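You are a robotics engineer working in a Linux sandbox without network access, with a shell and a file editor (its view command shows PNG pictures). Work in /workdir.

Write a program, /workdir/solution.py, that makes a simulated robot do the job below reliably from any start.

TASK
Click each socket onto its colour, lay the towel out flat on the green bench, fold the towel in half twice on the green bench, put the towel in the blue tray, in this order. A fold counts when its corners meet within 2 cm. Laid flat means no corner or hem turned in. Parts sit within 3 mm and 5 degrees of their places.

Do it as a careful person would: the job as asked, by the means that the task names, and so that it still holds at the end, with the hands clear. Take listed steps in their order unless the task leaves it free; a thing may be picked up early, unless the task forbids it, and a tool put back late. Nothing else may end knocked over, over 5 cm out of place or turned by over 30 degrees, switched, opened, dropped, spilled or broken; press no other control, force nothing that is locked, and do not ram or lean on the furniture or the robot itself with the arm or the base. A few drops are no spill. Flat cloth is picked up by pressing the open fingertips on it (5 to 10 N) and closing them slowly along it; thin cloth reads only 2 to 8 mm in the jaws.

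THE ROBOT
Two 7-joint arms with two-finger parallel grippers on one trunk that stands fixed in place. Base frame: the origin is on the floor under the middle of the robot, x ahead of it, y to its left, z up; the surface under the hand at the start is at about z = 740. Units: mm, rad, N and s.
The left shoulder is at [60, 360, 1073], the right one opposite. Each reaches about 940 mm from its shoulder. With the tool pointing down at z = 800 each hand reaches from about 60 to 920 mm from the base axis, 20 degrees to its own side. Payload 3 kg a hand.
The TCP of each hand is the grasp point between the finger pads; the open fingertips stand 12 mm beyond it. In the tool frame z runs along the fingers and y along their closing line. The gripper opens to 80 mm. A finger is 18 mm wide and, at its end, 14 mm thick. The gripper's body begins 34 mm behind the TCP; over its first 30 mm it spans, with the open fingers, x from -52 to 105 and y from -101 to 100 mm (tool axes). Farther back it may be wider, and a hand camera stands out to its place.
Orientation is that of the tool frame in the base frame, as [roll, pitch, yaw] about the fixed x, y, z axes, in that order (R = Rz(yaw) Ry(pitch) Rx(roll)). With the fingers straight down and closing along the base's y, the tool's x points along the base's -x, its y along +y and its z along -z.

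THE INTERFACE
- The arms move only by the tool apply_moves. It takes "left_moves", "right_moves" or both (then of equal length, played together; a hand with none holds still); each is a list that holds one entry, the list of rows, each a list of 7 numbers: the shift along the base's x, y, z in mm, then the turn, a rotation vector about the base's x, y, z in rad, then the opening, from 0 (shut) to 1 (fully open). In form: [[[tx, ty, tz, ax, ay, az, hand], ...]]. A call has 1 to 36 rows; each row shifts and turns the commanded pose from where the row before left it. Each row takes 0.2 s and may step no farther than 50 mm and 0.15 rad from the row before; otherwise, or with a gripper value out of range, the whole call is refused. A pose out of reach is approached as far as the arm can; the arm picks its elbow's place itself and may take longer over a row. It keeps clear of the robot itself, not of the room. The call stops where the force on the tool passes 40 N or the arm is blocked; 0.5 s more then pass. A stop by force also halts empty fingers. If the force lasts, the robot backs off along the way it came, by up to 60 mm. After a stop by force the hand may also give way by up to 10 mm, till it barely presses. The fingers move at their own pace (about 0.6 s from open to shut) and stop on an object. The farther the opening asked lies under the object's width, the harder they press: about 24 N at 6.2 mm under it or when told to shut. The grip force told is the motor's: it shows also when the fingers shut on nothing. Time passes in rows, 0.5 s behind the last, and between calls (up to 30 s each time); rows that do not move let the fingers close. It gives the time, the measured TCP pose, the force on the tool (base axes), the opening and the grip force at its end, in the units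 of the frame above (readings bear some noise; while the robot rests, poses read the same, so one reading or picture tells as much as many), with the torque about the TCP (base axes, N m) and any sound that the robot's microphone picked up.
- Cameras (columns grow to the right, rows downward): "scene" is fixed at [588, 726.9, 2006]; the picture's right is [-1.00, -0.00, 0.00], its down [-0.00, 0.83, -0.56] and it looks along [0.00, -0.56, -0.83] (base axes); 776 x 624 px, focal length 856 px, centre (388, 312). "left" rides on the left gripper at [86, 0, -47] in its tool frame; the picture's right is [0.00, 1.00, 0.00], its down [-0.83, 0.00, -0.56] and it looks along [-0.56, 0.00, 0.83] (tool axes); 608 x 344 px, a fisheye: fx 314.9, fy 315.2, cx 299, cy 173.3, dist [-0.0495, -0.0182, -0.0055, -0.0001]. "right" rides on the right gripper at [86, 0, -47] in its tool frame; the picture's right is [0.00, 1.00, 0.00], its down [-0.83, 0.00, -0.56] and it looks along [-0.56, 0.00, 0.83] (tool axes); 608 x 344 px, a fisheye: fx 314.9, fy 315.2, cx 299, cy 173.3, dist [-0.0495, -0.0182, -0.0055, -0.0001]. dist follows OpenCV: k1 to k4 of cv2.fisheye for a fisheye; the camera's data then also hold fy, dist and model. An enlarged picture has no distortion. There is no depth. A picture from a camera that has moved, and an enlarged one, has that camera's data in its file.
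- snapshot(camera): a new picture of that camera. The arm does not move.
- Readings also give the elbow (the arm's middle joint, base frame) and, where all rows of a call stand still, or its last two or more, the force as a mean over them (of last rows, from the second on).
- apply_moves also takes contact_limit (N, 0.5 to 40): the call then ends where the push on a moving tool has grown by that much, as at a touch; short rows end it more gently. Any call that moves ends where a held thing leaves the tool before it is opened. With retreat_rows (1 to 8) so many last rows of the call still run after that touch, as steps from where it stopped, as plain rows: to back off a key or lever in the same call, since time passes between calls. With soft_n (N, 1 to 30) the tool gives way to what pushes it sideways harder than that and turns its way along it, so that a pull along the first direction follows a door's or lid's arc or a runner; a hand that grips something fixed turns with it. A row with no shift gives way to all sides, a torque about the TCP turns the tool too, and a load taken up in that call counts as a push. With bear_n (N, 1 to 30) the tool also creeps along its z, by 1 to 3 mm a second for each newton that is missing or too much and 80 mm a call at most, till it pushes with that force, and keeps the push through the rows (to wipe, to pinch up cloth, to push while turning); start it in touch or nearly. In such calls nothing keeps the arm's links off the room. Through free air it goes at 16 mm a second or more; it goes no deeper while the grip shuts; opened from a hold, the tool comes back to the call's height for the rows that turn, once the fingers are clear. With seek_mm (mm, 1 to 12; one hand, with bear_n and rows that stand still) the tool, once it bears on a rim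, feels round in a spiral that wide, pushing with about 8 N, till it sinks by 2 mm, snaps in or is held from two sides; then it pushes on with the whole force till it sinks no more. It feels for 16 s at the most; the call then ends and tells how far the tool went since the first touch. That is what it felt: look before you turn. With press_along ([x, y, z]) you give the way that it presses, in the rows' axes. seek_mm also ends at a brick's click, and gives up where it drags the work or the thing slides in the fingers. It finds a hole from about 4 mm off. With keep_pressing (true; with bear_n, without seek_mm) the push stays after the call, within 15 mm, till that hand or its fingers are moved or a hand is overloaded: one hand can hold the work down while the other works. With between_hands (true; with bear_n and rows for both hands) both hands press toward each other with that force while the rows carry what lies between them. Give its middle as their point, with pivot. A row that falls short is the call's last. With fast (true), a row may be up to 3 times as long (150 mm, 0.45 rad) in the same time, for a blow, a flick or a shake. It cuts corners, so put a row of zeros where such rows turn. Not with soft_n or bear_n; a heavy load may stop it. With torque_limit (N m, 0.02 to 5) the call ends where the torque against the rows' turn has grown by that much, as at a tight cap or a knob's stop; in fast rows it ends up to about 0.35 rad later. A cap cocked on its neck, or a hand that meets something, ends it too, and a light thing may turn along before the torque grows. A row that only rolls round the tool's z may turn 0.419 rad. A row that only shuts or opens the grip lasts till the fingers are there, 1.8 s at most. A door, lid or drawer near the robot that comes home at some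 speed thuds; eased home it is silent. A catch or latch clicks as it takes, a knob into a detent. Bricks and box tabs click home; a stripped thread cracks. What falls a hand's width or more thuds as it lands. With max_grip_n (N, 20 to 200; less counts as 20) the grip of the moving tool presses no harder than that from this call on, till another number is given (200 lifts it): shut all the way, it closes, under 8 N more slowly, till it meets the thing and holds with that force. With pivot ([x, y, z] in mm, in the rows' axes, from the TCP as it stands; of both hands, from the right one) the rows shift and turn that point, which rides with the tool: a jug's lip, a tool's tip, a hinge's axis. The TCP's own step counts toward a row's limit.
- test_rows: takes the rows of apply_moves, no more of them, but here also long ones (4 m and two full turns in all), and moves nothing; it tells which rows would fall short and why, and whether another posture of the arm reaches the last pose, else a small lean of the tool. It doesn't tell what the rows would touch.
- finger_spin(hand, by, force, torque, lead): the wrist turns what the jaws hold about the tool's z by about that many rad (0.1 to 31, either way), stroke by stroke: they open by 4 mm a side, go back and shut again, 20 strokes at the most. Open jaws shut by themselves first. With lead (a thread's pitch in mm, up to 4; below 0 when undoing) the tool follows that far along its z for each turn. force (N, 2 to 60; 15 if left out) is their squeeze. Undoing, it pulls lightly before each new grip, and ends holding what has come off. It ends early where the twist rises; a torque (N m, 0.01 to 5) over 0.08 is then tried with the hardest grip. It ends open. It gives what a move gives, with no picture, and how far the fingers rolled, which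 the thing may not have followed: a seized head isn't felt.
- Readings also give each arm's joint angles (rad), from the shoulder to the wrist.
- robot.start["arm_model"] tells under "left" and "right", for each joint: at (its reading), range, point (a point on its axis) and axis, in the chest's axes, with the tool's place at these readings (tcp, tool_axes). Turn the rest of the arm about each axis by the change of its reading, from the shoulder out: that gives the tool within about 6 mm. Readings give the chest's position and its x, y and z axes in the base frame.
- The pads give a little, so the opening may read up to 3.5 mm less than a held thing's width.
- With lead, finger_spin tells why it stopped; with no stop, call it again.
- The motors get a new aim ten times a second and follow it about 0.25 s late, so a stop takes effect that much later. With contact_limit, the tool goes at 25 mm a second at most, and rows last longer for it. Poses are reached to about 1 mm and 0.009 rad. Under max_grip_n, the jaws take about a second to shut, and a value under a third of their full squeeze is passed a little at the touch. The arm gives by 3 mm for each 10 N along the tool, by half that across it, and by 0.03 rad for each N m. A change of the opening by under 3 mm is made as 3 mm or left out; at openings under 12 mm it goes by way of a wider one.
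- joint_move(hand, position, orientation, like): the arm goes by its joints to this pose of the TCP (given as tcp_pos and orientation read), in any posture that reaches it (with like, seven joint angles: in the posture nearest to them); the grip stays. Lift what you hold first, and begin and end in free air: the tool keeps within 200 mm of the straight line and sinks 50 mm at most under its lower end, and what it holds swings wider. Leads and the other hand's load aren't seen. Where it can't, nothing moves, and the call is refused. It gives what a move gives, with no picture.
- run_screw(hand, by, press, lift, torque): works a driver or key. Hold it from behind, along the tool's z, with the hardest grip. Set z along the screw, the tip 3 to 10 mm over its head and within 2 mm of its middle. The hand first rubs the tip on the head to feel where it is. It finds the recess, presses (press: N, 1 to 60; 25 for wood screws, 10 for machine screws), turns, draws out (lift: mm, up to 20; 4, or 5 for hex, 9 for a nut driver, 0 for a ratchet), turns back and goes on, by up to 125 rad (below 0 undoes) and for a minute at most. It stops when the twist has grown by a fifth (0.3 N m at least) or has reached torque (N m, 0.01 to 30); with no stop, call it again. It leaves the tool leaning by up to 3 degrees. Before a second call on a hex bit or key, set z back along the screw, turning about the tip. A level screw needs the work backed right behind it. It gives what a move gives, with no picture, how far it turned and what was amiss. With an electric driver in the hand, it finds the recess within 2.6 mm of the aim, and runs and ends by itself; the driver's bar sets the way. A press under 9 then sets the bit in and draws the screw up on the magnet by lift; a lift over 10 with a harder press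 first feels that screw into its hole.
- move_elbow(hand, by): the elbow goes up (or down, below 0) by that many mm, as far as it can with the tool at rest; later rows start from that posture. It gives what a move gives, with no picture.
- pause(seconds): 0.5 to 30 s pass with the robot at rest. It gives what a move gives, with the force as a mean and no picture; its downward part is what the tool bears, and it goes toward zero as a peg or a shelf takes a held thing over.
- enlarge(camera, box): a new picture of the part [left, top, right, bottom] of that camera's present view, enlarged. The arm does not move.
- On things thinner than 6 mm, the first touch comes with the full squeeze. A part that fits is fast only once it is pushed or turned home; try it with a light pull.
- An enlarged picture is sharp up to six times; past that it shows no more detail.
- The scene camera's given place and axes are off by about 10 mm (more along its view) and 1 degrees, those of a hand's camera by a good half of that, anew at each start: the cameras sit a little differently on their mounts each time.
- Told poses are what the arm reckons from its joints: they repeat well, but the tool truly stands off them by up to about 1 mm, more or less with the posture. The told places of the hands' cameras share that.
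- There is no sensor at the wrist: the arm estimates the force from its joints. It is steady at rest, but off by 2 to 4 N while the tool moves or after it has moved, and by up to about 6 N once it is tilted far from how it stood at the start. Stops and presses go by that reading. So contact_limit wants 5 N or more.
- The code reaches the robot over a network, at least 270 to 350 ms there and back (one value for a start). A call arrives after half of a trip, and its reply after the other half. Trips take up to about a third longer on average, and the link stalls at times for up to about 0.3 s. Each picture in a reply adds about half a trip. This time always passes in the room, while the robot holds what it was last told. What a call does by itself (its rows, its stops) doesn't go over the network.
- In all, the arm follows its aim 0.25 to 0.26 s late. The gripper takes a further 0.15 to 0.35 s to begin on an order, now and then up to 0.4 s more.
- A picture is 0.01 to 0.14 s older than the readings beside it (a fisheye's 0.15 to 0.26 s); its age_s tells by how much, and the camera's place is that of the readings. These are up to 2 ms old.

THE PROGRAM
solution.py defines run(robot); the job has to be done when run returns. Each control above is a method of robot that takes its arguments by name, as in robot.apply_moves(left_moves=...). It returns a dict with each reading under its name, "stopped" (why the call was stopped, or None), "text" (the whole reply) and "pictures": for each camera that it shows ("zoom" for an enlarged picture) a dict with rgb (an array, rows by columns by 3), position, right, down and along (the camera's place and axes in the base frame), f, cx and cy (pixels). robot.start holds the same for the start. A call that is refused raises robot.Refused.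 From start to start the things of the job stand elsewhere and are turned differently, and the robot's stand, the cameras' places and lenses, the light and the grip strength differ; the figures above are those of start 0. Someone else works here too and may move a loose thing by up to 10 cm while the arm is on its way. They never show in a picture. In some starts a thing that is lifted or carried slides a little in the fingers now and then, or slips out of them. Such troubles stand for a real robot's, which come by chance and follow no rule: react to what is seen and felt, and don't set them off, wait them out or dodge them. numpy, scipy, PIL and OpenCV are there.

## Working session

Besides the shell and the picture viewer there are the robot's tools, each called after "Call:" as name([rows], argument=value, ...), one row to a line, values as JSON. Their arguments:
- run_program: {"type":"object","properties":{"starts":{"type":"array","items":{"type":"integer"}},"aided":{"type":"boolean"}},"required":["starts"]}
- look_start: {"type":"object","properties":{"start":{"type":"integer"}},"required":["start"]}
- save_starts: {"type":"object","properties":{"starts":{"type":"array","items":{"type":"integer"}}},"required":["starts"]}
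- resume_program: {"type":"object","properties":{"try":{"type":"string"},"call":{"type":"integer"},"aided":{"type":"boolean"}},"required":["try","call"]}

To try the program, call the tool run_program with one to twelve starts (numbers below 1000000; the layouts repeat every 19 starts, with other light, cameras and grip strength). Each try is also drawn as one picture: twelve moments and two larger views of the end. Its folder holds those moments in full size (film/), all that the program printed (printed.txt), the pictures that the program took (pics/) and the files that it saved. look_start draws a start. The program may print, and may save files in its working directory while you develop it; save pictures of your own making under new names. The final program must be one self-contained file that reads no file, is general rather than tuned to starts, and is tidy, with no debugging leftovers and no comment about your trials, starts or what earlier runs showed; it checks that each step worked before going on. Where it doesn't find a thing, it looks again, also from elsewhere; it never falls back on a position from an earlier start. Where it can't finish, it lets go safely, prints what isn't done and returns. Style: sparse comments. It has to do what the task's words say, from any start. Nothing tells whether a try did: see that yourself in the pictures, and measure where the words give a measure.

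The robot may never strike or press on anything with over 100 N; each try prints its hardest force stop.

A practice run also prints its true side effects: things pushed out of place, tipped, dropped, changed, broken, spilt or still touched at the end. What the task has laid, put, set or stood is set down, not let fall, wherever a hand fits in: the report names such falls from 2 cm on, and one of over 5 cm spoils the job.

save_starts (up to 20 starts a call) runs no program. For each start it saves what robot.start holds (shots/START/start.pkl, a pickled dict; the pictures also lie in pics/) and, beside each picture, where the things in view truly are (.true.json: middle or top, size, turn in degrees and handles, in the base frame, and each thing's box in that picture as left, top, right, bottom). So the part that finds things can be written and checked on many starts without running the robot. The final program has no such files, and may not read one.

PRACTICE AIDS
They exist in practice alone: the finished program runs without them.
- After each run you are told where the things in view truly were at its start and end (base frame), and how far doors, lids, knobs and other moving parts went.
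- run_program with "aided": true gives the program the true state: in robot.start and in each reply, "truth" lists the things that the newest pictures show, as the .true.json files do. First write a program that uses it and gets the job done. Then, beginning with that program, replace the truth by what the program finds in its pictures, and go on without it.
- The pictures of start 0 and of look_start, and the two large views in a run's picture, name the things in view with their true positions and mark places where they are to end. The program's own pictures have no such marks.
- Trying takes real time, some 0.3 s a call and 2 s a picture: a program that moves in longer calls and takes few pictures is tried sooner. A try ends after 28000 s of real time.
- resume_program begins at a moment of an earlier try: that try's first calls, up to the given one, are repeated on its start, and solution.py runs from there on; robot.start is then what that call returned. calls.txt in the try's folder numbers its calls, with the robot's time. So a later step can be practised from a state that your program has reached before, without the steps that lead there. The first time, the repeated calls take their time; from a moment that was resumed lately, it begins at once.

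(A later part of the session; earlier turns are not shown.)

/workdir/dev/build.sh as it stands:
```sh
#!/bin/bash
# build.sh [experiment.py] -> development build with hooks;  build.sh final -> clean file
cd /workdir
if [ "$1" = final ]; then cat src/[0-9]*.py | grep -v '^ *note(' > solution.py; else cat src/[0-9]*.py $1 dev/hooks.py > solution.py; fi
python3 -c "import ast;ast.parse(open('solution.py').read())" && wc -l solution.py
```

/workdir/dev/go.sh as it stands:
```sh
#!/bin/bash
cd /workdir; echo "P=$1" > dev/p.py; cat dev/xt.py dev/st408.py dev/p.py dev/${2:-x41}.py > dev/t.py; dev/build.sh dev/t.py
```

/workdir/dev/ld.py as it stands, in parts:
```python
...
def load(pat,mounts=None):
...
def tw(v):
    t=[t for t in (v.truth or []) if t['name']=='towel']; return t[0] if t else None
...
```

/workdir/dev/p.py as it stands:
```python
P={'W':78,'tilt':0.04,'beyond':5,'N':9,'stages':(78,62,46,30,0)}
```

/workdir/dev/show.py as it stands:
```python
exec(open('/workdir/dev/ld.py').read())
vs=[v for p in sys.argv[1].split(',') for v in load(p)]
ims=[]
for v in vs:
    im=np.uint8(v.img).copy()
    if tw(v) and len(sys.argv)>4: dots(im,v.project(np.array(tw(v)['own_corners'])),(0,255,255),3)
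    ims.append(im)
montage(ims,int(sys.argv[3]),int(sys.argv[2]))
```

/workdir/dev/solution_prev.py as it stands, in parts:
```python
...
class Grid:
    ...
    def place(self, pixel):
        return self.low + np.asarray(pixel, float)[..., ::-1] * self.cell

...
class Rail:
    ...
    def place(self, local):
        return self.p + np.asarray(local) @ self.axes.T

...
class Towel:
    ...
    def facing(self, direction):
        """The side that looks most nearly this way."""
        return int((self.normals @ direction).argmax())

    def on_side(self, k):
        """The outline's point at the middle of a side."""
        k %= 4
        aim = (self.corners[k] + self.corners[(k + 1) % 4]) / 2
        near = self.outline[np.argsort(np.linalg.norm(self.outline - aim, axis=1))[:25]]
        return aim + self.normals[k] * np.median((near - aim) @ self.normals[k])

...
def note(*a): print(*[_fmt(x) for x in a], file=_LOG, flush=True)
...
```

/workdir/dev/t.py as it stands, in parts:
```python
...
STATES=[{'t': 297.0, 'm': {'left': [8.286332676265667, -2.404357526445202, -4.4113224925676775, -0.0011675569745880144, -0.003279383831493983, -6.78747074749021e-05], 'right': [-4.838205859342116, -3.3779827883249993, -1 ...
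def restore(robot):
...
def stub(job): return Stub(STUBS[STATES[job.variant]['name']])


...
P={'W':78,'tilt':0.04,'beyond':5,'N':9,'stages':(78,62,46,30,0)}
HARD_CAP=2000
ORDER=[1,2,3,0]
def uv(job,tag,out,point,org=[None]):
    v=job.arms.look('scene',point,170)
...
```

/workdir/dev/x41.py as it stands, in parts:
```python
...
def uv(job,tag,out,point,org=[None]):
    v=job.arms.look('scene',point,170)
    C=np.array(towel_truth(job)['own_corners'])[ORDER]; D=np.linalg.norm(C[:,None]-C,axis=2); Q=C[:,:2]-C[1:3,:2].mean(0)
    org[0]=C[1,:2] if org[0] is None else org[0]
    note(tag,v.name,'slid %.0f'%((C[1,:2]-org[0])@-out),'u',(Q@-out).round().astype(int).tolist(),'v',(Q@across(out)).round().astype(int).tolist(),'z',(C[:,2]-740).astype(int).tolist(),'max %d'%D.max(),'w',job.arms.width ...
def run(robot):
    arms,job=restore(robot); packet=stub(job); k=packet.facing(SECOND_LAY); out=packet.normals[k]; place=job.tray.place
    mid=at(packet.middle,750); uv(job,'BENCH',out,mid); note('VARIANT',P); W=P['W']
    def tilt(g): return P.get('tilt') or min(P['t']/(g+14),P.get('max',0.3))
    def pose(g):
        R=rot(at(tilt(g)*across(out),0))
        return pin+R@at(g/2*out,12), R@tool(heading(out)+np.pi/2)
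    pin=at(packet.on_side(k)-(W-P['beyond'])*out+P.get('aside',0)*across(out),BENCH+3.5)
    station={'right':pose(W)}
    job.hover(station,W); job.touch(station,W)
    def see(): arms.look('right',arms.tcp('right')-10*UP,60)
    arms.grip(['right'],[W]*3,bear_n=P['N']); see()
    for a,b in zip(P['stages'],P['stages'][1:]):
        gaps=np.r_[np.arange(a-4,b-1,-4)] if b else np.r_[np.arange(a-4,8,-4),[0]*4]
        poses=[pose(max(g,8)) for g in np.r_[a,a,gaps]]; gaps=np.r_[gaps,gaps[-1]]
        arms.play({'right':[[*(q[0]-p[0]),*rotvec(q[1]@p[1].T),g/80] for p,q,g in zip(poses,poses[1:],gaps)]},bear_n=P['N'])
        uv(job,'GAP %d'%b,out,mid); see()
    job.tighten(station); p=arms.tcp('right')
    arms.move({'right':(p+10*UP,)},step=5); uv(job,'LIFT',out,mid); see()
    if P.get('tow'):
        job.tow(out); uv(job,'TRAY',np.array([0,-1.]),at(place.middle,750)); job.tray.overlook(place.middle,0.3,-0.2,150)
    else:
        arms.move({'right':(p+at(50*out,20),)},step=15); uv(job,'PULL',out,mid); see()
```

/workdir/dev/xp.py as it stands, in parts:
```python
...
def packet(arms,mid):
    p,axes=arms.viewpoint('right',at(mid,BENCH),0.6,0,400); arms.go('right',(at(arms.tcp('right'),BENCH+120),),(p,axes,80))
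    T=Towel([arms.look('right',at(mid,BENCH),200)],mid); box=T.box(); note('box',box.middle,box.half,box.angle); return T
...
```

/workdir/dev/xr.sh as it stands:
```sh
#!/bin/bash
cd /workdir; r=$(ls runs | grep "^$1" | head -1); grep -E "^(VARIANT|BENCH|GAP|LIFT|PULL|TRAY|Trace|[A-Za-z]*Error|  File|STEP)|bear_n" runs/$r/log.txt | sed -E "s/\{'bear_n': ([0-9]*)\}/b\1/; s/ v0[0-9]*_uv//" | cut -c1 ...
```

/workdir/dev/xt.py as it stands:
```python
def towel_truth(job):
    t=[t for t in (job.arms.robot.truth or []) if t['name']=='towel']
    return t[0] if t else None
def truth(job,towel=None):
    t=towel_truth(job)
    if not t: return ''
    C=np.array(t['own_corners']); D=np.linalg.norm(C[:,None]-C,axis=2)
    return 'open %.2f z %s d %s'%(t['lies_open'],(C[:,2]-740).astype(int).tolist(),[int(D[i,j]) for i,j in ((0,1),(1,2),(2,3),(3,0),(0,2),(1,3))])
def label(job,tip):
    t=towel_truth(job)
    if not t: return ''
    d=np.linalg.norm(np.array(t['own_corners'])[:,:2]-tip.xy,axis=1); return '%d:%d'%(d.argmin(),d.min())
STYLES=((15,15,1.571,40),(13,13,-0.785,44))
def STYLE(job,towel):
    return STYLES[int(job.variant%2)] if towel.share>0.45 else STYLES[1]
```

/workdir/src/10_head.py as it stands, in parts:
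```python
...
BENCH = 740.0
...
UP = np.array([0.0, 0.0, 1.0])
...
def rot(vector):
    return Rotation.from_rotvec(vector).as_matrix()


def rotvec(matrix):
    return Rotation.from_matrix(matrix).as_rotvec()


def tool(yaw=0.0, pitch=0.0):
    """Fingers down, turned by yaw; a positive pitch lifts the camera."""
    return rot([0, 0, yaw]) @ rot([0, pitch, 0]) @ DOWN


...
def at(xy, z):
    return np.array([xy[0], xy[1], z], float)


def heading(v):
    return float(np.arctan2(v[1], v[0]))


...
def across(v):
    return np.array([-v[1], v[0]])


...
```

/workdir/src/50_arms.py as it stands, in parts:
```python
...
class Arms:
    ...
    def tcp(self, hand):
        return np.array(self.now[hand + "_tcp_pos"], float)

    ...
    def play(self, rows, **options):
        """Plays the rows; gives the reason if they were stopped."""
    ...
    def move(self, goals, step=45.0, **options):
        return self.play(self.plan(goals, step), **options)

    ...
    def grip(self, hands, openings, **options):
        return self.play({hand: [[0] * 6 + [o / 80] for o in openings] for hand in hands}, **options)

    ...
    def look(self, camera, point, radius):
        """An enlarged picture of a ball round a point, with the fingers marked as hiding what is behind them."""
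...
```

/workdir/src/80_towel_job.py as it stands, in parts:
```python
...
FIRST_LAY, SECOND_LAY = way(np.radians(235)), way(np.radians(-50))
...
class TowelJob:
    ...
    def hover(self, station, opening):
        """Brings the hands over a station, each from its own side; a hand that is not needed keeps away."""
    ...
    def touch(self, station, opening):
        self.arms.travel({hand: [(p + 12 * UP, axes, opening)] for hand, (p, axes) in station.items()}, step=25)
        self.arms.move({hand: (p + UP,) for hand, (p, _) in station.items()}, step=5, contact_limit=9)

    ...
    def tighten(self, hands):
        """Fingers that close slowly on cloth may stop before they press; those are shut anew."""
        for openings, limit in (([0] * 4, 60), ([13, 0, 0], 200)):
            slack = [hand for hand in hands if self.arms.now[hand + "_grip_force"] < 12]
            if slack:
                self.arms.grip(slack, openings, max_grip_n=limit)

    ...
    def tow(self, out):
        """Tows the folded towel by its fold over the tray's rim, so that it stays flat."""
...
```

```bash
cd /workdir; cp -r src src_bak_ctx10; dev/go.sh "{'W':58,'tilt':0.04,'beyond':5,'N':9,'stages':(58,46,34,22,0)}"
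```

```text
2187 solution.py
```

Call:
resume_program(try="058_start408", call=154, aided=true)

```text
start 408: the program ran to its end; ended at 401 s after 27 calls; force stops 0; side effects: towel tray was pushed out of place; shop towel is still touched; picture: runs/080_start408/film.png
truly, at the start (base frame, mm): socket rail middle [515.0, 162.0, 763.0], turned -90.0 degrees; banded socket middle [601.0, 255.0, 768.0], turned -66.0 degrees; banded socket middle [554.0, 277.0, 768.0], turned -36.0 degrees; banded socket middle [400.0, 320.0, 756.0], turned -65.0 degrees; banded socket middle [564.0, 229.0, 768.0], turned 78.0 degrees; banded socket middle [351.0, 224.0, 768.0], turned -71.0 degrees; banded socket middle [345.0, 343.0, 752.0], turned 11.0 degrees; banded socket middle [349.0, 269.0, 768.0], turned -40.0 degrees; banded socket middle [439.0, 229.0, 768.0], turned 147.0 degrees; towel middle [526.0, -78.0, 761.0], its own corners [[551.0, -105.0, 741.0], [603.0, -1.0, 745.0], [491.0, -9.0, 741.0], [490.0, -201.0, 741.0]], 22% lying open; green bench top [720.0, -110.0, 740.0], turned -90.0 degrees; towel tray top [498.0, -428.0, 744.0], turned -95.0 degrees; socket board middle [515.0, 220.0, 746.0], turned -90.0 degrees; blue tray middle [498.0, -428.0, 755.0], turned -95.0 degrees
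truly, at the end (base frame, mm): socket rail middle [515.0, 162.0, 763.0], turned -90.0 degrees; banded socket middle [601.0, 255.0, 768.0], turned -66.0 degrees; banded socket middle [554.0, 277.0, 768.0], turned -36.0 degrees; banded socket middle [400.0, 320.0, 756.0], turned -65.0 degrees; banded socket middle [564.0, 229.0, 768.0], turned 78.0 degrees; banded socket middle [351.0, 224.0, 768.0], turned -71.0 degrees; banded socket middle [345.0, 343.0, 752.0], turned 11.0 degrees; banded socket middle [349.0, 269.0, 768.0], turned -40.0 degrees; banded socket middle [439.0, 229.0, 768.0], turned 147.0 degrees; towel middle [565.0, -140.0, 751.0], its own corners [[596.0, -23.0, 741.0], [599.0, -30.0, 745.0], [588.0, -18.0, 745.0], [587.0, -19.0, 741.0]], 22% lying open; green bench top [720.0, -110.0, 740.0], turned -90.0 degrees; towel tray top [560.0, -519.0, 744.0], turned -90.0 degrees; blue tray middle [560.0, -519.0, 755.0], turned -90.0 degrees; socket board middle [515.0, 220.0, 746.0], turned -90.0 degrees
```

```bash
cd /workdir; dev/xr.sh 080 400
```

```text
BENCH slid 0 u (-6 1 -1 -10) v (6 0 0 5) z (5 5 1 1) max 12 w 79.40
VARIANT {'W': 58, 'tilt': 0.04, 'beyond': 5, 'N': 9, 'stages': (58, 46, 34, 22, 0)}
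  #5 t=382 3 b9 (r [576.8,-162.6,754.3] (-2 1 12) 57.40 0)  
  #7 t=385 4 b9 (r [575.6,-158.4,754.6] (3 0 7) 44.80 0)  
GAP 46 slid -1 u (-6 1 -1 -10) v (6 0 0 5) z (5 5 1 1) max 12 w 44.80
  #10 t=388 4 b9 (r [572.1,-153.8,754.5] (2 -1 8) 32.50 0)  
GAP 34 slid -2 u (-5 1 -1 -9) v (6 0 0 6) z (5 5 1 1) max 12 w 32.50
  #13 t=391 4 b9 (r [569.5,-148.6,754.7] (3 -1 9) 21.00 0)  
GAP 22 slid -1 u (-5 1 -1 -9) v (6 0 0 4) z (5 5 1 1) max 12 w 21.00
  #16 t=395 8 b9 (r [566.3,-142.6,755.1] (1 -2 9) 13.30 28)  
GAP 0 slid 7 u (-6 1 -1 -9) v (6 0 0 5) z (5 5 1 1) max 11 w 13.30
LIFT slid 8 u (-10 0 0 -9) v (5 1 -1 5) z (5 5 1 1) max 12 w 3.80
PULL slid -40 u (-16 0 0 -8) v (4 1 -1 5) z (5 5 1 1) max 16 w 3.80
```

View /workdir/dev/v.png

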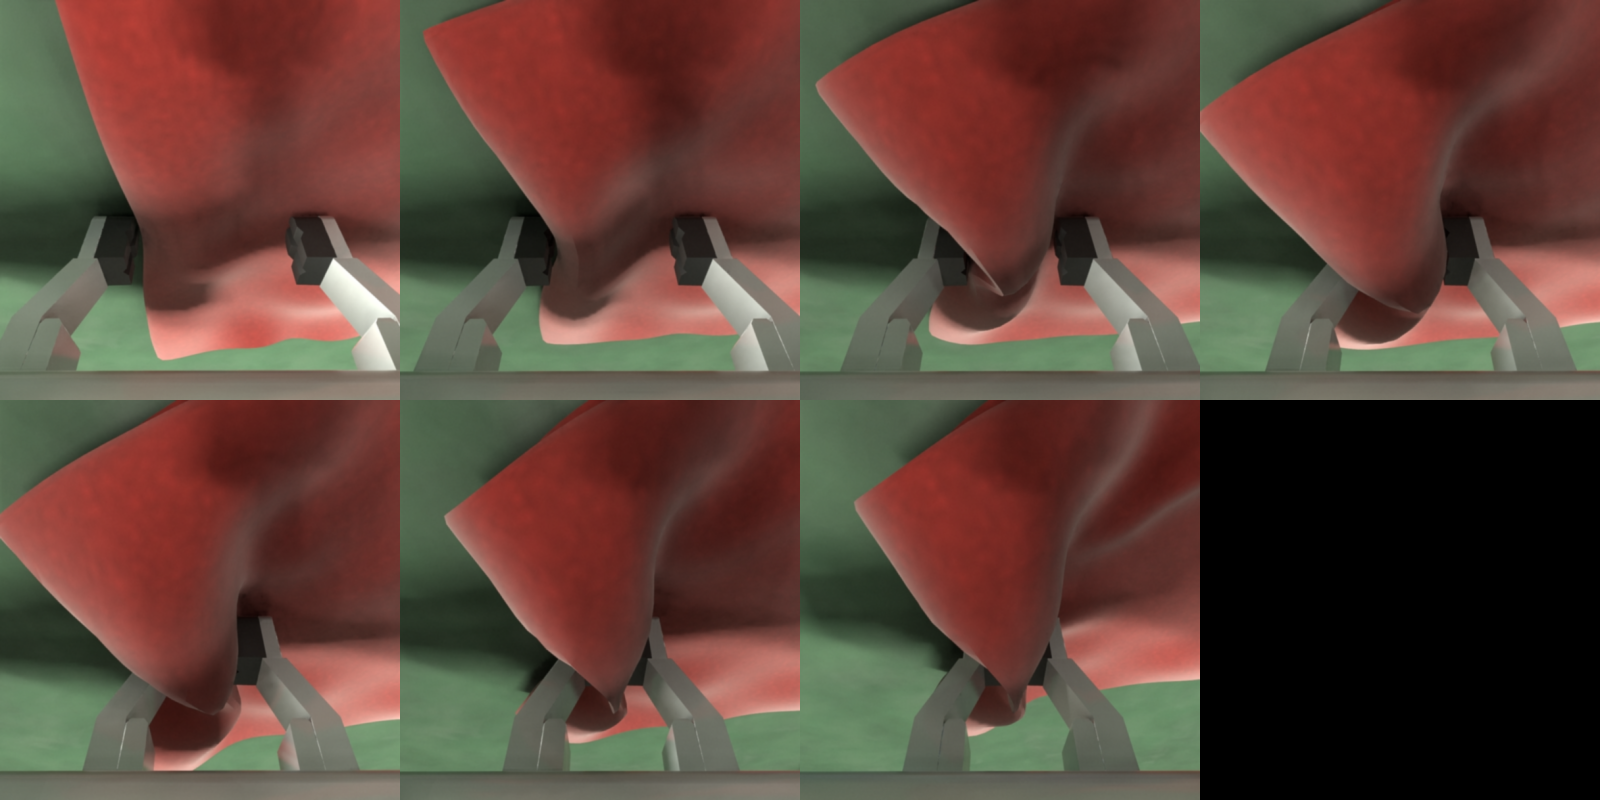

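```bash
cd /workdir; dev/xr.sh 079 400
```

```text
BENCH slid 0 u (-6 1 -1 -10) v (6 0 0 5) z (5 5 1 1) max 12 w 79.40
VARIANT {'W': 78, 'tilt': 0.04, 'beyond': 5, 'N': 9, 'stages': (78, 62, 46, 30, 0)}
  #5 t=382 3 b9 (r [572.7,-154.5,754.4] (0 2 9) 79.40 0)  
  #7 t=385 5 b9 (r [570.8,-150.4,754.1] (2 -4 9) 60.90 1)  
GAP 62 slid -4 u (-6 1 -1 -10) v (6 0 0 5) z (5 5 1 1) max 12 w 60.90
  #10 t=388 5 b9 (r [565.4,-141.9,754.3] (3 -1 8) 44.40 0)  
GAP 46 slid -3 u (-5 0 0 -9) v (6 0 0 5) z (5 5 1 1) max 11 w 44.40
  #13 t=391 5 b9 (r [561.7,-135.1,754.5] (2 -1 9) 29.00 0)  
GAP 30 slid -2 u (-6 1 -1 -10) v (6 0 0 5) z (5 5 1 1) max 12 w 29.00
  #16 t=395 10 b9 (r [556.0,-124.4,755.7] (1 1 9) 8.40 22)  
GAP 0 slid -2 u (-3 0 0 -9) v (5 0 0 4) z (4 3 1 1) max 10 w 8.40
LIFT slid 0 u (-2 1 -1 -10) v (4 0 0 5) z (4 3 1 1) max 11 w 8.40
PULL slid -47 u (-5 0 0 -3) v (5 0 0 6) z (5 5 2 1) max 8 w 8.00
```

View /workdir/dev/v.png

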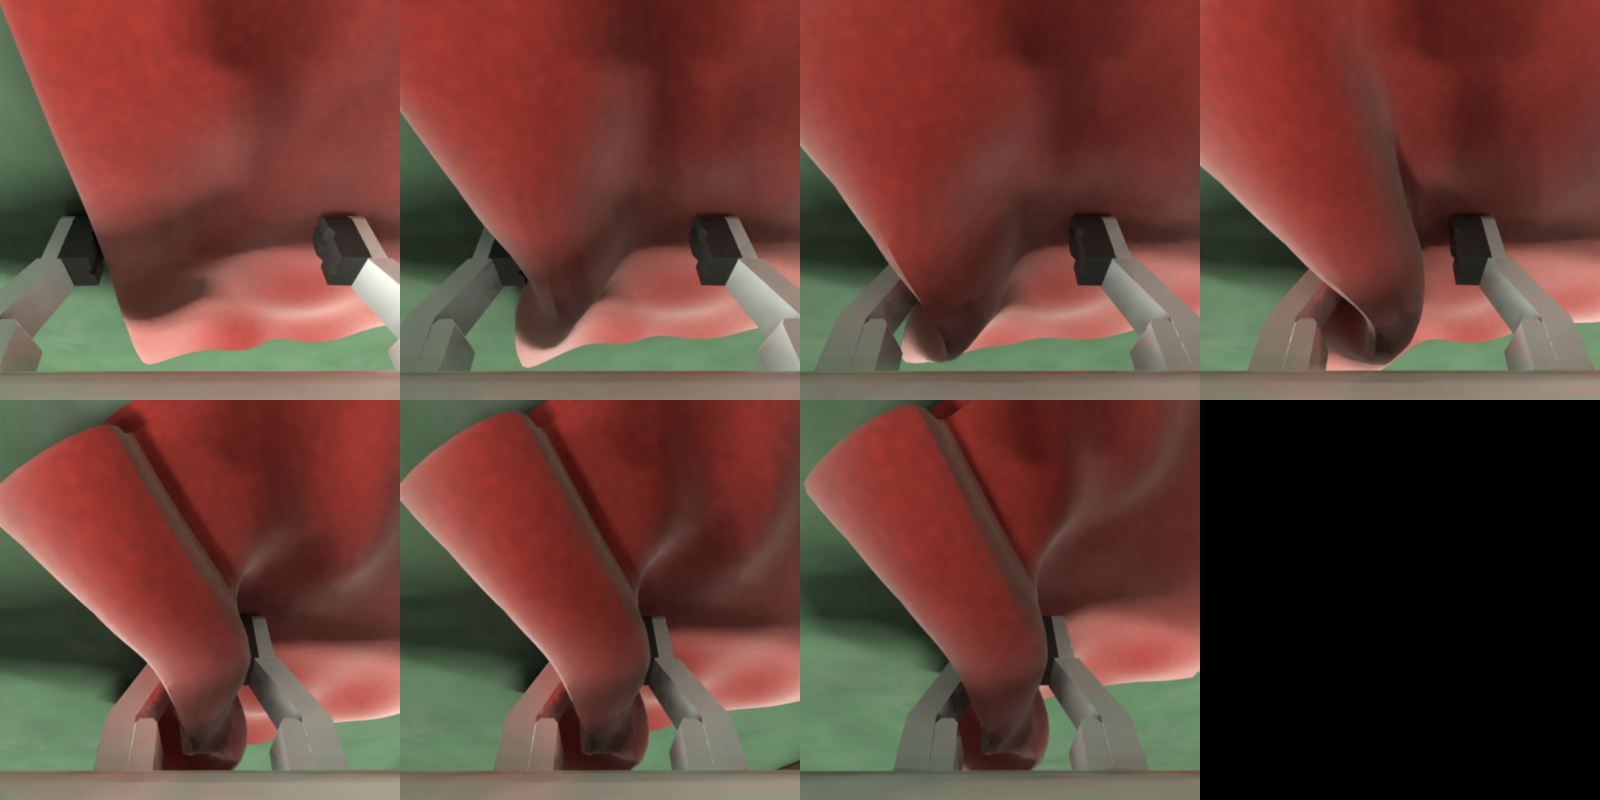

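```bash
cd /workdir; python3 dev/pk.py '068_*' all 2>&1 | cut -c1-170; for d in runs/068_* runs/078_*; do echo "$d $(grep -B12 -m1 '^## tow' $d/log.txt | grep -oE '#[0-9]+ t=[0-9]+' | tail -1) $(grep -m1 '^spine' $d/log.txt)"; done; cat dev/mkst.py dev/state.py dev/stub.py
```

```text
383 69 (1.80) (2.80) (3.50) u [  6   7   2 -15] v [ 14   7 -15  -6] z [1 1 1 1] max 31 pairs 31 [217 194 186 184] [ 4 27  8  2]
409 86 (3.00) (6.20) u [  4   4   4 -12] v [ 1 -3 -1  3] z [11  8  2  1] max 19 pairs 19 [189 179 185 178] [4 2 4 1]
      tray u [-17   5   6   6] v [ 6 -6  0  0] z [13 13  7  5] max 25 pairs 25 [190 178 180 184] [4 6 3 4]
420 50 (4.10) u [ 10  10   5 -25] v [-1 -8 -4 12] z [4 3 1 1] max 40 pairs 37 [185 178 187 191] [8 8 4 1]
      tray u [ 3  3  0 -7] v [ 0 -4 -2  6] z [10  9  7  5] max 14 pairs 12 [197 176 173 180] [8 7 0 2]
422 66 (3.20) (5.20) u [  3   4   5 -13] v [ 1 -2 -5  5] z [5 3 1 1] max 20 pairs 20 [192 188 182 186] [5 3 7 2]
422 107 (2.90) (5.00) u [ 2  3  4 -9] v [-2  0 -2  3] z [10  5  3  1] max 14 pairs 14 [189 186 186 184] [4 3 6 3]
423 58 (3.20) (4.20) u [  5   8   1 -14] v [-2 -5  0  7] z [3 2 3 1] max 24 pairs 20 [198 183 183 188] [10  2  4  0]
423 111 (2.70) (3.60) u [  9  12   8 -29] v [  5   2   4 -12] z [3 1 1 1] max 43 pairs 41 [189 181 186 189] [5 3 5 2]
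425 113 (2.20) (3.30) (3.40) u [-2 -5 13 -6] v [  7   6 -11  -2] z [2 1 3 1] max 25 pairs 25 [202 173 175 199] [16  8 13  5]
427 61 (2.70) (5.30) u [ 29  27  26 -82] v [ 23  22  25 -71] z [4 2 1 1] max 142 pairs 142 [187 180 187 192] [4 6 5 4]
429 83 (2.90) (4.30) u [-4  6  4 -6] v [ 1 -1 -2  2] z [ 8 11  1  1] max 16 pairs 10 [188 182 186 188] [5 4 4 4]
      tray u [-16   6   6   5] v [ 4 -1 -2 -1] z [ 9 16  6  5] max 23 pairs 23 [170 179 183 192] [4 3 3 6]
431 65 (2.90) (3.60) u [  7   7  -3 -11] v [-1 -4 -1  7] z [2 1 2 1] max 21 pairs 19 [195 184 186 189] [10  4  6  2]
      tray u [ 3  2 -1 -3] v [ 0 -2 -1  4] z [10  9  7  5] max 8 pairs 8 [192 173 173 174] [6 6 6 3]
431 116 (2.70) (3.40) u [  2   6   3 -11] v [ 4  3 -7  1] z [9 7 2 1] max 17 pairs 16 [195 189 186 188] [ 5 11  5  6]
433 51 (3.10) (12.10) (3.10) u [ 158  159 -159 -158] v [-2  1 -2  3] z [14  1  1  8] max 337 pairs 337 [206 227 210 369] [50  4  4 46]
433 108 (3.10) (2.80) (3.40) u [-13 -10  31  -7] v [ 21  14 -36   1] z [8 1 1 1] max 71 pairs 64 [214 173 185 233] [56  9  7  1]
434 54 (1.50) (3.00) (3.30) u [ 173  176 -173 -176] v [ 0 -3  1  2] z [3 2 1 3] max 361 pairs 358 [196 282 195 376] [30  2  1 26]
434 86 (2.40) (3.30) (3.00) u [ 161  162 -162 -161] v [ 2  2 -4  0] z [13 11  5  8] max 336 pairs 336 [191 261 192 355] [28  5  2 33]
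436 61 (2.50) (9.70) (4.30) u [  4   4   3 -11] v [-4 -2  0  5] z [6 5 3 2] max 17 pairs 17 [193 184 187 183] [4 4 6 4]
      tray u [-13   8   7  -1] v [ 1 -4  0  3] z [11 11  6  6] max 21 pairs 21 [190 181 181 180] [3 3 4 8]
runs/068_start383  
runs/068_start409 #300 t=740 spine 14.60
runs/068_start420 #137 t=325 spine 7.40
runs/068_start422 #192 t=457 spine 19.30
runs/068_start423 #174 t=423 spine 19.00
runs/068_start425  
runs/068_start427 #192 t=455 spine 4.60
runs/068_start429 #268 t=662 spine 6.80
runs/068_start431 #218 t=540 spine 6.30
runs/068_start433  
runs/068_start434  
runs/068_start436 #201 t=502 spine 8.60
runs/078_start437 #353 t=661 spine 11.50
runs/078_start438 #429 t=822 spine 6.60
runs/078_start439  
runs/078_start440 #435 t=897 spine 7.20
runs/078_start441 #363 t=715 spine 6.50
runs/078_start443 #346 t=630 spine 8.60
runs/078_start444 #387 t=759 spine 8.40
runs/078_start445 #328 t=631 spine 12.90
runs/078_start448 #387 t=764 spine 6.70
runs/078_start449  
runs/078_start451 #301 t=558 spine 8.60
runs/078_start454 #446 t=848 spine 9.00
# mkst.py run view_from view_to : stub of a resumed try's survey, with the state of states_strip.txt
exec(open('/workdir/dev/ld.py').read())
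run,a,b=sys.argv[1],int(sys.argv[2]),int(sys.argv[3])
T=towel_of([load(f'{run}/v{n:03d}_*')[0] for n in range(a,b+1)])
print(open('/workdir/dev/states_strip.txt').read())
print('STUBS={k:',{k:np.round(getattr(T,k),4 if k=='normals' else 1).tolist() for k in ('outline','normals','corners','middle','lengths')},'for k in STUBS}')
# state.py run:call ... -> prints a restore() for resumed experiments
import sys,re,glob,pickle,numpy as np
sys.path.insert(0,'/workdir/dev'); from layouts import things
S=[]
for arg in sys.argv[1:]:
    run,call=arg.split(':'); call=int(call); s=int(run.split('start')[1]); d=things(s%19)
    m={}
    for f in sorted(glob.glob(f'/workdir/runs/{run}/v*_views_round.pkl'))[:4]:
        x=pickle.load(open(f,'rb')); m[x['camera']]=x['mount'].tolist()
    log=open(f'/workdir/runs/{run}/log.txt').read()
    b=[float(x) for x in re.search(r'^bench (\S+) (\S+)',log,re.M).groups()]
    k=re.search(r'^  #%d '%(call+1),log,re.M); head=log[:k.start()] if k else log
    tr=re.findall(r'^tray (\S+) (\S+)',head,re.M); t=float(re.findall(r' t=(\d+)',head)[-1])
    r=d['socket rail']; bd=d['socket board']
    S.append(dict(t=t,m=m,rail=(r['centre'][:2],r['yaw']),board=(bd['centre'][:2],bd['yaw']),b=b,tr=[(eval(a),float(c)) for a,c in (tr[0],tr[-1])],name=arg))
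print(f'''
STATES={S}
def restore(robot):
    S=min(STATES,key=lambda S:abs(S['t']-robot.start['clock'])); note('RESUMED',S['name'],robot.start['clock'])
    robot.start=dict(robot.start); robot.start['pictures']=dict(robot.start.get('pictures') or {{}})
    for c in ('scene',)+HANDS:
        if c not in robot.start['pictures']: robot.start['pictures'][c]=robot._r.snapshot(camera=c)['pictures'][c]
    arms=Arms(robot); arms.mounts.update({{k:np.array(v) for k,v in S['m'].items()}})
    job=TowelJob(arms,Rail(np.array(S['rail'][0]+[766.]),rot([0,0,np.radians(S['rail'][1]+90)])),Rectangle(S['board'][0],np.radians(S['board'][1]+90),(170,90)))
    job.near_edge,job.left_limit=S['b']; job.variant=STATES.index(S); (a,u),(b,v)=S['tr']
    job.tray.place=Rectangle(b,np.radians(v),TRAY); job.tray.moved=job.tray.place.middle-a; job.tray.turned=np.radians(v-u)
    return arms,job
''')
# stub.py run:call ... -> the towel as last surveyed before that call
exec(open('/workdir/dev/ld.py').read())
import re
out={}
for arg in sys.argv[1:]:
    run,call=arg.split(':'); log=open(f'/workdir/runs/{run}/log.txt').read()
    ns=[int(n) for c,n in re.findall(r'#(\d+) v(\d+)_views_round',log) if int(c)<=int(call)][-4:]
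    T=towel_of([load(f'{run}/v{n:03d}_*')[0] for n in ns])
    out[arg]={k:np.round(getattr(T,k),4 if k=='normals' else 1).tolist() for k in ('outline','normals','corners','middle','lengths')}
print('STUBS=',out)
print('''
class Stub(Towel):
    def __init__(s,d): s.__dict__.update({k:np.array(v) for k,v in d.items()})
    def still_at(s,*a): return True
def stub(job): return Stub(STUBS[STATES[job.variant]['name']])
''')
```

```bash
cd /workdir; grep -B14 -A26 -m1 '^## tow' runs/078_start451/log.txt | cut -c1-190; python3 dev/pk.py '078_start451' all; python3 dev/pk.py '078_start44[034]' all
```

```text
  #291 t=540 1  (l [576.2,-139.3,770.2] (1 -2 1) 29.70 0) (r [451.3,-244.6,767.9] (0 1 -2) 29.70 0)  
  #292 t=542 5  (l [593.4,-156.0,811.0] (0 -1 -1) 29.70 0) (r [464.9,-265.0,809.7] (1 2 -1) 29.70 0)  
  #293 t=543 3  (l [593.4,-105.9,850.0] (1 -1 0) 29.70 0) (r [465.4,-314.6,849.8] (1 1 -2) 29.70 0)  
  #294 t=546 8  (l [678.4,-29.2,1105.5] (0 0 -1) 79.90 0) (r [419.4,-322.2,1106.3] (1 2 -2) 79.50 0)  
  #295 v087_views_round left
  #296 v088_views_round right
  #297 t=550 12  (l [417.1,-16.2,1107.9] (1 -1 0) 79.90 0) (r [680.4,-304.9,1106.3] (0 1 -2) 79.50 0)  
  #298 v089_views_round left
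  #299 v090_views_round right
STATE 0.24 open 0.26 z [2, 4, 5, 1] d [4, 7, 15, 16, 7, 19] [189.3,178.2,182.1,183.3] [3.78,3.25,2.31,3.13] [0.63,1.31,0.82,1.07] [11.6,7.4,22.7,28.0]
  #300 t=555 14  (l [399.8,559.4,1069.7] (0 -2 -1) 79.90 0)  
  #301 t=558 15  (r [545.6,-571.1,1085.7] (0 2 -2) 79.50 0)  
  #302 v091_overlook right
tray [560.0,-547.8] 0.00 0.89
## tow
  #303 t=564 13  (l [400.7,560.2,1069.7] (0 0 0) 79.90 0) (r [511.5,-187.0,814.6] (0 1 -2) 79.50 0)  
  #304 v092_genexpr right
  #305 t=566 2  (r [510.6,-185.3,766.3] (1 1 -2) 79.50 0)  
  #306 t=568 3 {'contact_limit': 9} (r [512.3,-186.0,755.7] (1 0 1) 76.60 1)  
  #307 t=575 24 {'bear_n': 9} (r [493.9,-155.5,755.3] (2 0 9) 8.60 23)  
spine 8.60
  #308 t=581 27  (r [557.8,-587.3,763.9] (0 1 -2) 7.30 18)  
  #309 t=582 1  (r [557.3,-587.3,763.7] (0 1 -2) 30.40 0)  
  #310 t=584 3  (r [558.1,-587.6,860.0] (2 2 -2) 30.40 0)  
  #311 t=586 7  (r [355.1,-612.0,1010.7] (1 1 -2) 79.90 0)  
  #312 v093_overlook right
  #313 t=591 19  (r [718.5,-692.2,1011.4] (2 1 -2) 79.90 0)  
  #314 v094_overlook right
IN TRAY 0.24 open 0.25 z [7, 8, 9, 5] d [1, 20, 13, 8, 19, 8] [193.4,180.4,178.6,177.9] [9.2,3.0,2.9,1.8] [0.9,1.7,8.4,2.5] -27.00
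END open 0.25 z [7, 8, 9, 5] d [1, 20, 13, 8, 19, 8]
  #315 t=593 2  (l [399.7,559.7,1069.5] (1 -1 0) 79.90 0)  
  #316 t=596 15  (r [547.1,-567.5,1085.5] (1 2 -2) 79.90 0)  
  #317 v095_overlook right
tray [557.0,-547.8] 0.00 0.74
  #318 t=600 12  (r [556.7,-676.1,794.8] (1 2 -1) 26.10 0)  
  #319 t=603 7 {'contact_limit': 9} (r [556.7,-675.1,763.7] (1 2 -1) 26.10 0)  
  #320 t=604 3  (r [556.7,-675.2,763.9] (1 2 -1) 3.00 32)  
wall 3.00
  #321 t=607 10  (r [480.8,-605.3,764.2] (1 1 -4) 3.00 32)  
  #322 t=609 1  (r [480.6,-604.4,764.9] (1 1 -2) 25.70 0)  
  #323 t=610 3  (r [480.7,-604.8,869.6] (2 2 -3) 25.70 0)  
451 90 (4.00) u [  3   6   3 -12] v [ 3 -3 -3  4] z [5 4 2 1] max 19 pairs 16 [189 178 182 183] [3 3 2 3]
      tray u [-12   7   6   0] v [ 5 -3 -4  2] z [9 8 7 5] max 20 pairs 20 [193 181 179 178] [9 3 3 2]
440 120 (3.80) u [  1   7   3 -11] v [ 4 -4 -4  5] z [3 4 2 1] max 20 pairs 17 [192 179 186 188] [8 8 3 4]
      tray u [-15   8   6   1] v [ 5 -5 -4  3] z [8 8 6 6] max 25 pairs 25 [195 184 185 179] [12  2  6  2]
443 105 (4.20) u [  2   4   4 -11] v [ 3 -4 -4  4] z [11  4  2  1] max 17 pairs 17 [191 180 183 184] [6 3 4 3]
      tray u [-14   5   5   3] v [ 4 -4 -3  2] z [14  9  7  5] max 21 pairs 21 [193 170 177 185] [6 4 3 3]
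444 110 (4.20) u [ 1  4  4 -9] v [-2 -3 -1  6] z [17  7  6  1] max 20 pairs 20 [194 184 186 181] [9 5 3 2]
      tray u [-14   4   5   6] v [-1 -2  0  4] z [18 14 14  5] max 24 pairs 24 [191 168 176 188] [4 4 0 5]
```

```bash
cd /workdir; (python3 dev/state.py 078_start451:302; python3 dev/stub.py 078_start451:302) > dev/st451.py; grep -c . dev/st451.py
cat > dev/go.sh <<'E'
#!/bin/bash
cd /workdir; echo "P=$1" > dev/p.py; cat dev/xt.py dev/st${3:-451}.py dev/p.py dev/${2:-x41}.py > dev/t.py; dev/build.sh dev/t.py
E
python3 - <<'E'
exec(open('/workdir/dev/ld.py').read())
C=np.array(tw(load('078_start451/v090_*')[0])['own_corners']); print(C)
E
python3 - <<'E'
s=open('/workdir/dev/x41.py').read()
s=s.replace("ORDER=[1,2,3,0]\n","ORDER=P.get('order') or {'408':[1,2,3,0],'451':[1,2,3,0]}[STATES[0]['name'].split('start')[1][:3]]\n")
open('/workdir/dev/x41.py','w').write(s)
E
```

```text
16
[[500. -20. 742.]
 [498. -17. 744.]
 [505. -16. 745.]
 [514. -28. 741.]]
```

```bash
cd /workdir; sed -i "s/'451':\[1,2,3,0\]/'451':[2,1,0,3]/" dev/x41.py; dev/go.sh "{'W':78,'tilt':0.04,'beyond':5,'N':9,'stages':(78,62,46,30,0)}"
```

```text
2186 solution.py
```

Call:
resume_program(try="078_start451", call=302, aided=true)

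```text
start 451: the program ran to its end; ended at 587 s after 27 calls; force stops 0; side effects: towel tray was pushed out of place; shop towel is still touched; picture: runs/081_start451/film.png
truly, at the start (base frame, mm): socket rail middle [480.0, 125.0, 763.0], turned -90.0 degrees; banded socket middle [557.0, 181.0, 768.0], turned -86.0 degrees; banded socket middle [536.0, 243.0, 768.0], turned 33.0 degrees; banded socket middle [326.0, 215.0, 768.0], turned 79.0 degrees; banded socket middle [420.0, 231.0, 768.0], turned 112.0 degrees; banded socket middle [619.0, 203.0, 768.0], turned -90.0 degrees; banded socket middle [483.0, 207.0, 768.0], turned -166.0 degrees; banded socket middle [622.0, 254.0, 768.0], turned -24.0 degrees; banded socket middle [375.0, 197.0, 768.0], turned -107.0 degrees; towel middle [420.0, -139.0, 760.0], its own corners [[458.0, -167.0, 741.0], [490.0, -46.0, 741.0], [372.0, -78.0, 751.0], [394.0, -301.0, 741.0]], 31% lying open; green bench top [670.0, -160.0, 740.0], turned -90.0 degrees; towel tray top [475.0, -482.0, 744.0], turned -86.0 degrees; socket board middle [479.0, 183.0, 746.0], turned -90.0 degrees; blue tray middle [475.0, -482.0, 755.0], turned -86.0 degrees
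truly, at the end (base frame, mm): socket rail middle [481.0, 125.0, 763.0], turned -90.0 degrees; banded socket middle [338.0, 124.0, 782.0], turned -34.0 degrees; banded socket middle [374.0, 125.0, 782.0], turned 51.0 degrees; banded socket middle [411.0, 125.0, 782.0], turned 96.0 degrees; banded socket middle [449.0, 125.0, 782.0], turned 128.0 degrees; banded socket middle [489.0, 125.0, 782.0], turned -73.0 degrees; banded socket middle [531.0, 125.0, 782.0], turned -149.0 degrees; banded socket middle [575.0, 126.0, 782.0], turned -8.0 degrees; banded socket middle [622.0, 126.0, 782.0], turned -90.0 degrees; towel middle [499.0, -161.0, 754.0], its own corners [[523.0, -43.0, 742.0], [522.0, -40.0, 744.0], [531.0, -53.0, 746.0], [537.0, -51.0, 741.0]], 22% lying open; green bench top [670.0, -160.0, 740.0], turned -90.0 degrees; blue tray middle [558.0, -551.0, 755.0], turned -90.0 degrees; socket board middle [480.0, 183.0, 746.0], turned -90.0 degrees
```

```bash
cd /workdir; dev/xr.sh 081 400
```

```text
BENCH slid 0 u (-1 2 -2 -16) v (6 0 0 7) z (5 4 2 1) max 19 w 79.50
VARIANT {'W': 78, 'tilt': 0.04, 'beyond': 5, 'N': 9, 'stages': (78, 62, 46, 30, 0)}
  #5 t=569 3 b9 (r [512.7,-186.2,754.9] (-1 -2 9) 76.60 0)  
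  #7 t=571 5 b9 (r [509.0,-179.9,754.8] (2 0 9) 61.40 1)  
GAP 62 slid 1 u (-2 2 -2 -16) v (6 0 0 8) z (5 4 2 1) max 19 w 61.40
  #10 t=574 5 b9 (r [504.9,-173.4,754.5] (2 -1 9) 45.90 0)  
GAP 46 slid 1 u (-2 2 -2 -16) v (6 0 0 8) z (5 4 2 1) max 19 w 45.90
  #13 t=578 5 b9 (r [500.2,-165.9,754.7] (2 -2 10) 29.70 0)  
GAP 30 slid -1 u (-2 2 -2 -15) v (6 0 0 7) z (5 4 2 1) max 18 w 29.70
  #16 t=582 10 b9 (r [494.4,-156.9,755.6] (3 -1 9) 8.90 20)  
GAP 0 slid 7 u (-8 2 -2 -16) v (2 0 0 6) z (5 4 2 1) max 18 w 8.90
LIFT slid 9 u (-8 2 -2 -16) v (1 0 0 5) z (5 4 2 1) max 18 w 8.20
PULL slid -32 u (-14 2 -2 -16) v (1 0 0 7) z (6 4 2 1) max 18 w 8.20
```

View /workdir/dev/v.png

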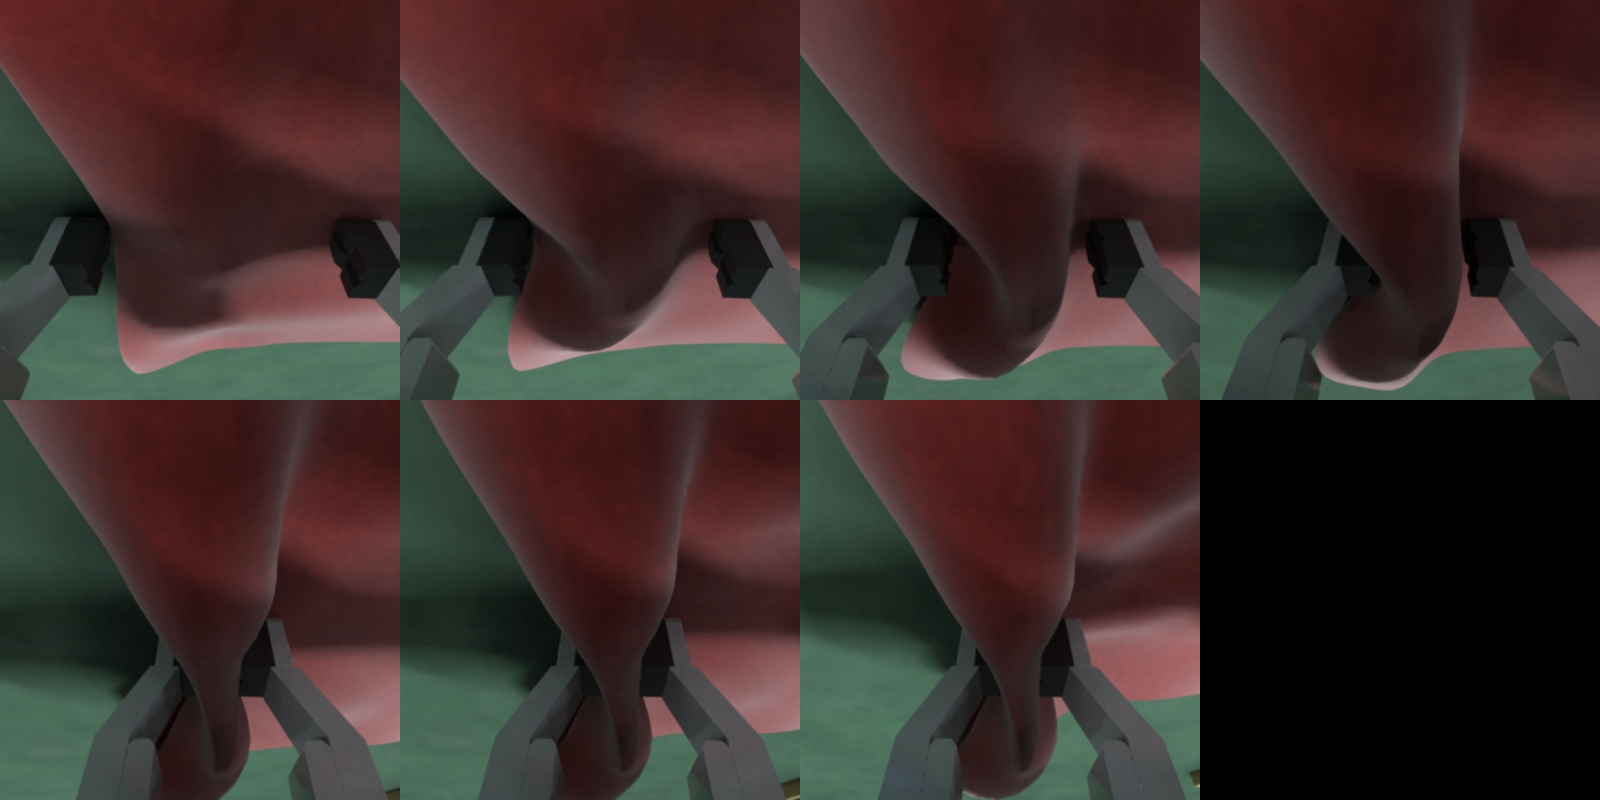

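```bash
cd /workdir; python3 - <<'E'
s=open('/workdir/dev/x41.py').read()
head=s[:s.index('def run')]
open('/workdir/dev/x42.py','w').write(head+'''
def run(robot):
    arms,job=restore(robot); packet=stub(job); k=packet.facing(SECOND_LAY); out=packet.normals[k]; place=job.tray.place
    job.holding=lambda *a:['right']
    mid=at(packet.middle,750); uv(job,'BENCH',out,mid); note('VARIANT',P); W=P.get('W',78)
    pin=at(packet.on_side(k)-(W-P.get('beyond',5))*out+P.get('aside',0)*across(out),BENCH+3.5)
    def pose(q):
        g,t,du,dz=q; R=rot(at(t*across(out),0))
        return pin+at(du*out,dz)+R@at(max(g,8)/2*out,12), R@tool(heading(out)+np.pi/2)
    q=np.array([W,P.get('tilt',0.04),0,0.]); station={'right':pose(q)}
    job.hover(station,W); job.touch(station,W)
    def see(): arms.look('right',arms.tcp('right')-10*UP,60)
    arms.grip(['right'],[W]*2,bear_n=P.get('N',9))
    for *r,N in P['steps']:
        r=np.array(r,float); n=int(np.ceil(max(abs(r-q)/[4,0.05,4,4]))); qs=np.linspace(q,r,n+1)
        gaps=np.r_[qs[1:,0],r[0],[0]*2*int(r[0]==0)]; poses=[pose(x) for x in [q,*qs]+[r]*3]; q=r
        arms.play({'right':[[*(b[0]-a[0]),*rotvec(b[1]@a[1].T),g/80] for a,b,g in zip(poses,poses[1:],gaps)]},**({'bear_n':N} if N else {}))
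        if r[0]==0: job.tighten(station)
        uv(job,'GAP %d'%r[0],out,mid); see()
    p=arms.tcp('right')
    if P.get('pull',1): arms.move({'right':(p+at(40*out,7),)},step=20); uv(job,'PULL',out,mid); see()
    if P.get('tow',1):
        job.tow(out); uv(job,'TRAY',np.array([0,-1.]),at(place.middle,750))
        def see(): arms.look('scene',at(place.middle,750),170)
        see()
''')
E
dev/go.sh "{'steps':[(30,.04,0,0,9),(17,.04,0,0,9)]}" x42
```

```text
2188 solution.py
```

Call:
resume_program(try="078_start451", call=302, aided=true)

```text
start 451: the program ran to its end; ended at 588 s after 22 calls; force stops 0; side effects: towel tray was pushed out of place; picture: runs/082_start451/film.png
truly, at the start (base frame, mm): socket rail middle [480.0, 125.0, 763.0], turned -90.0 degrees; banded socket middle [557.0, 181.0, 768.0], turned -86.0 degrees; banded socket middle [536.0, 243.0, 768.0], turned 33.0 degrees; banded socket middle [326.0, 215.0, 768.0], turned 79.0 degrees; banded socket middle [420.0, 231.0, 768.0], turned 112.0 degrees; banded socket middle [619.0, 203.0, 768.0], turned -90.0 degrees; banded socket middle [483.0, 207.0, 768.0], turned -166.0 degrees; banded socket middle [622.0, 254.0, 768.0], turned -24.0 degrees; banded socket middle [375.0, 197.0, 768.0], turned -107.0 degrees; towel middle [420.0, -139.0, 760.0], its own corners [[458.0, -167.0, 741.0], [490.0, -46.0, 741.0], [372.0, -78.0, 751.0], [394.0, -301.0, 741.0]], 31% lying open; green bench top [670.0, -160.0, 740.0], turned -90.0 degrees; towel tray top [475.0, -482.0, 744.0], turned -86.0 degrees; socket board middle [479.0, 183.0, 746.0], turned -90.0 degrees; blue tray middle [475.0, -482.0, 755.0], turned -86.0 degrees
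truly, at the end (base frame, mm): socket rail middle [481.0, 125.0, 763.0], turned -90.0 degrees; banded socket middle [338.0, 124.0, 782.0], turned -34.0 degrees; banded socket middle [374.0, 125.0, 782.0], turned 51.0 degrees; banded socket middle [411.0, 125.0, 782.0], turned 96.0 degrees; banded socket middle [449.0, 125.0, 782.0], turned 128.0 degrees; banded socket middle [489.0, 125.0, 782.0], turned -73.0 degrees; banded socket middle [531.0, 125.0, 782.0], turned -149.0 degrees; banded socket middle [575.0, 126.0, 782.0], turned -8.0 degrees; banded socket middle [622.0, 126.0, 782.0], turned -90.0 degrees; towel middle [559.0, -543.0, 748.0], its own corners [[641.0, -447.0, 746.0], [641.0, -446.0, 748.0], [651.0, -465.0, 748.0], [644.0, -449.0, 745.0]], 26% lying open; green bench top [670.0, -160.0, 740.0], turned -90.0 degrees; towel tray top [558.0, -551.0, 744.0], turned -90.0 degrees; blue tray middle [558.0, -551.0, 755.0], turned -90.0 degrees; orange t-shirt middle [966.0, -534.0, 786.0], its own corners (two of the hem, then the upper outer ends) [[868.0, -491.0, 742.0], [900.0, -510.0, 741.0], [870.0, -574.0, 770.0], [870.0, -559.0, 744.0]], the middle of its top edge [1025.0, -555.0, 819.0], 12% lying open
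```

```bash
cd /workdir; dev/xr.sh 082 300
```

```text
BENCH slid 0 u (-1 2 -2 -16) v (6 0 0 7) z (5 4 2 1) max 19 w 79.50
VARIANT {'steps': [(30, 0.04, 0, 0, 9), (17, 0.04, 0, 0, 9)]}
  #5 t=569 2 b9 (r [512.3,-185.4,754.7] (0 0 10) 77.50 0)  
  #6 t=572 13 b9 (r [500.0,-165.8,754.9] (2 0 8) 30.00 0)  
GAP 30 slid -2 u (-2 2 -2 -15) v (7 0 0 7) z (5 4 2 1) max 18 w 30.00
  #9 t=576 5 b9 (r [496.8,-161.2,755.4] (2 -1 8) 20.10 12)  
GAP 17 slid -1 u (-3 2 -2 -15) v (7 0 0 8) z (5 4 2 1) max 19 w 20.10
PULL slid -33 u (-5 2 -2 -17) v (4 0 0 6) z (5 4 3 1) max 19 w 18.50
TRAY slid -429 u (-18 0 0 -2) v (10 0 0 3) z (8 8 6 5) max 21 w 30.40
```

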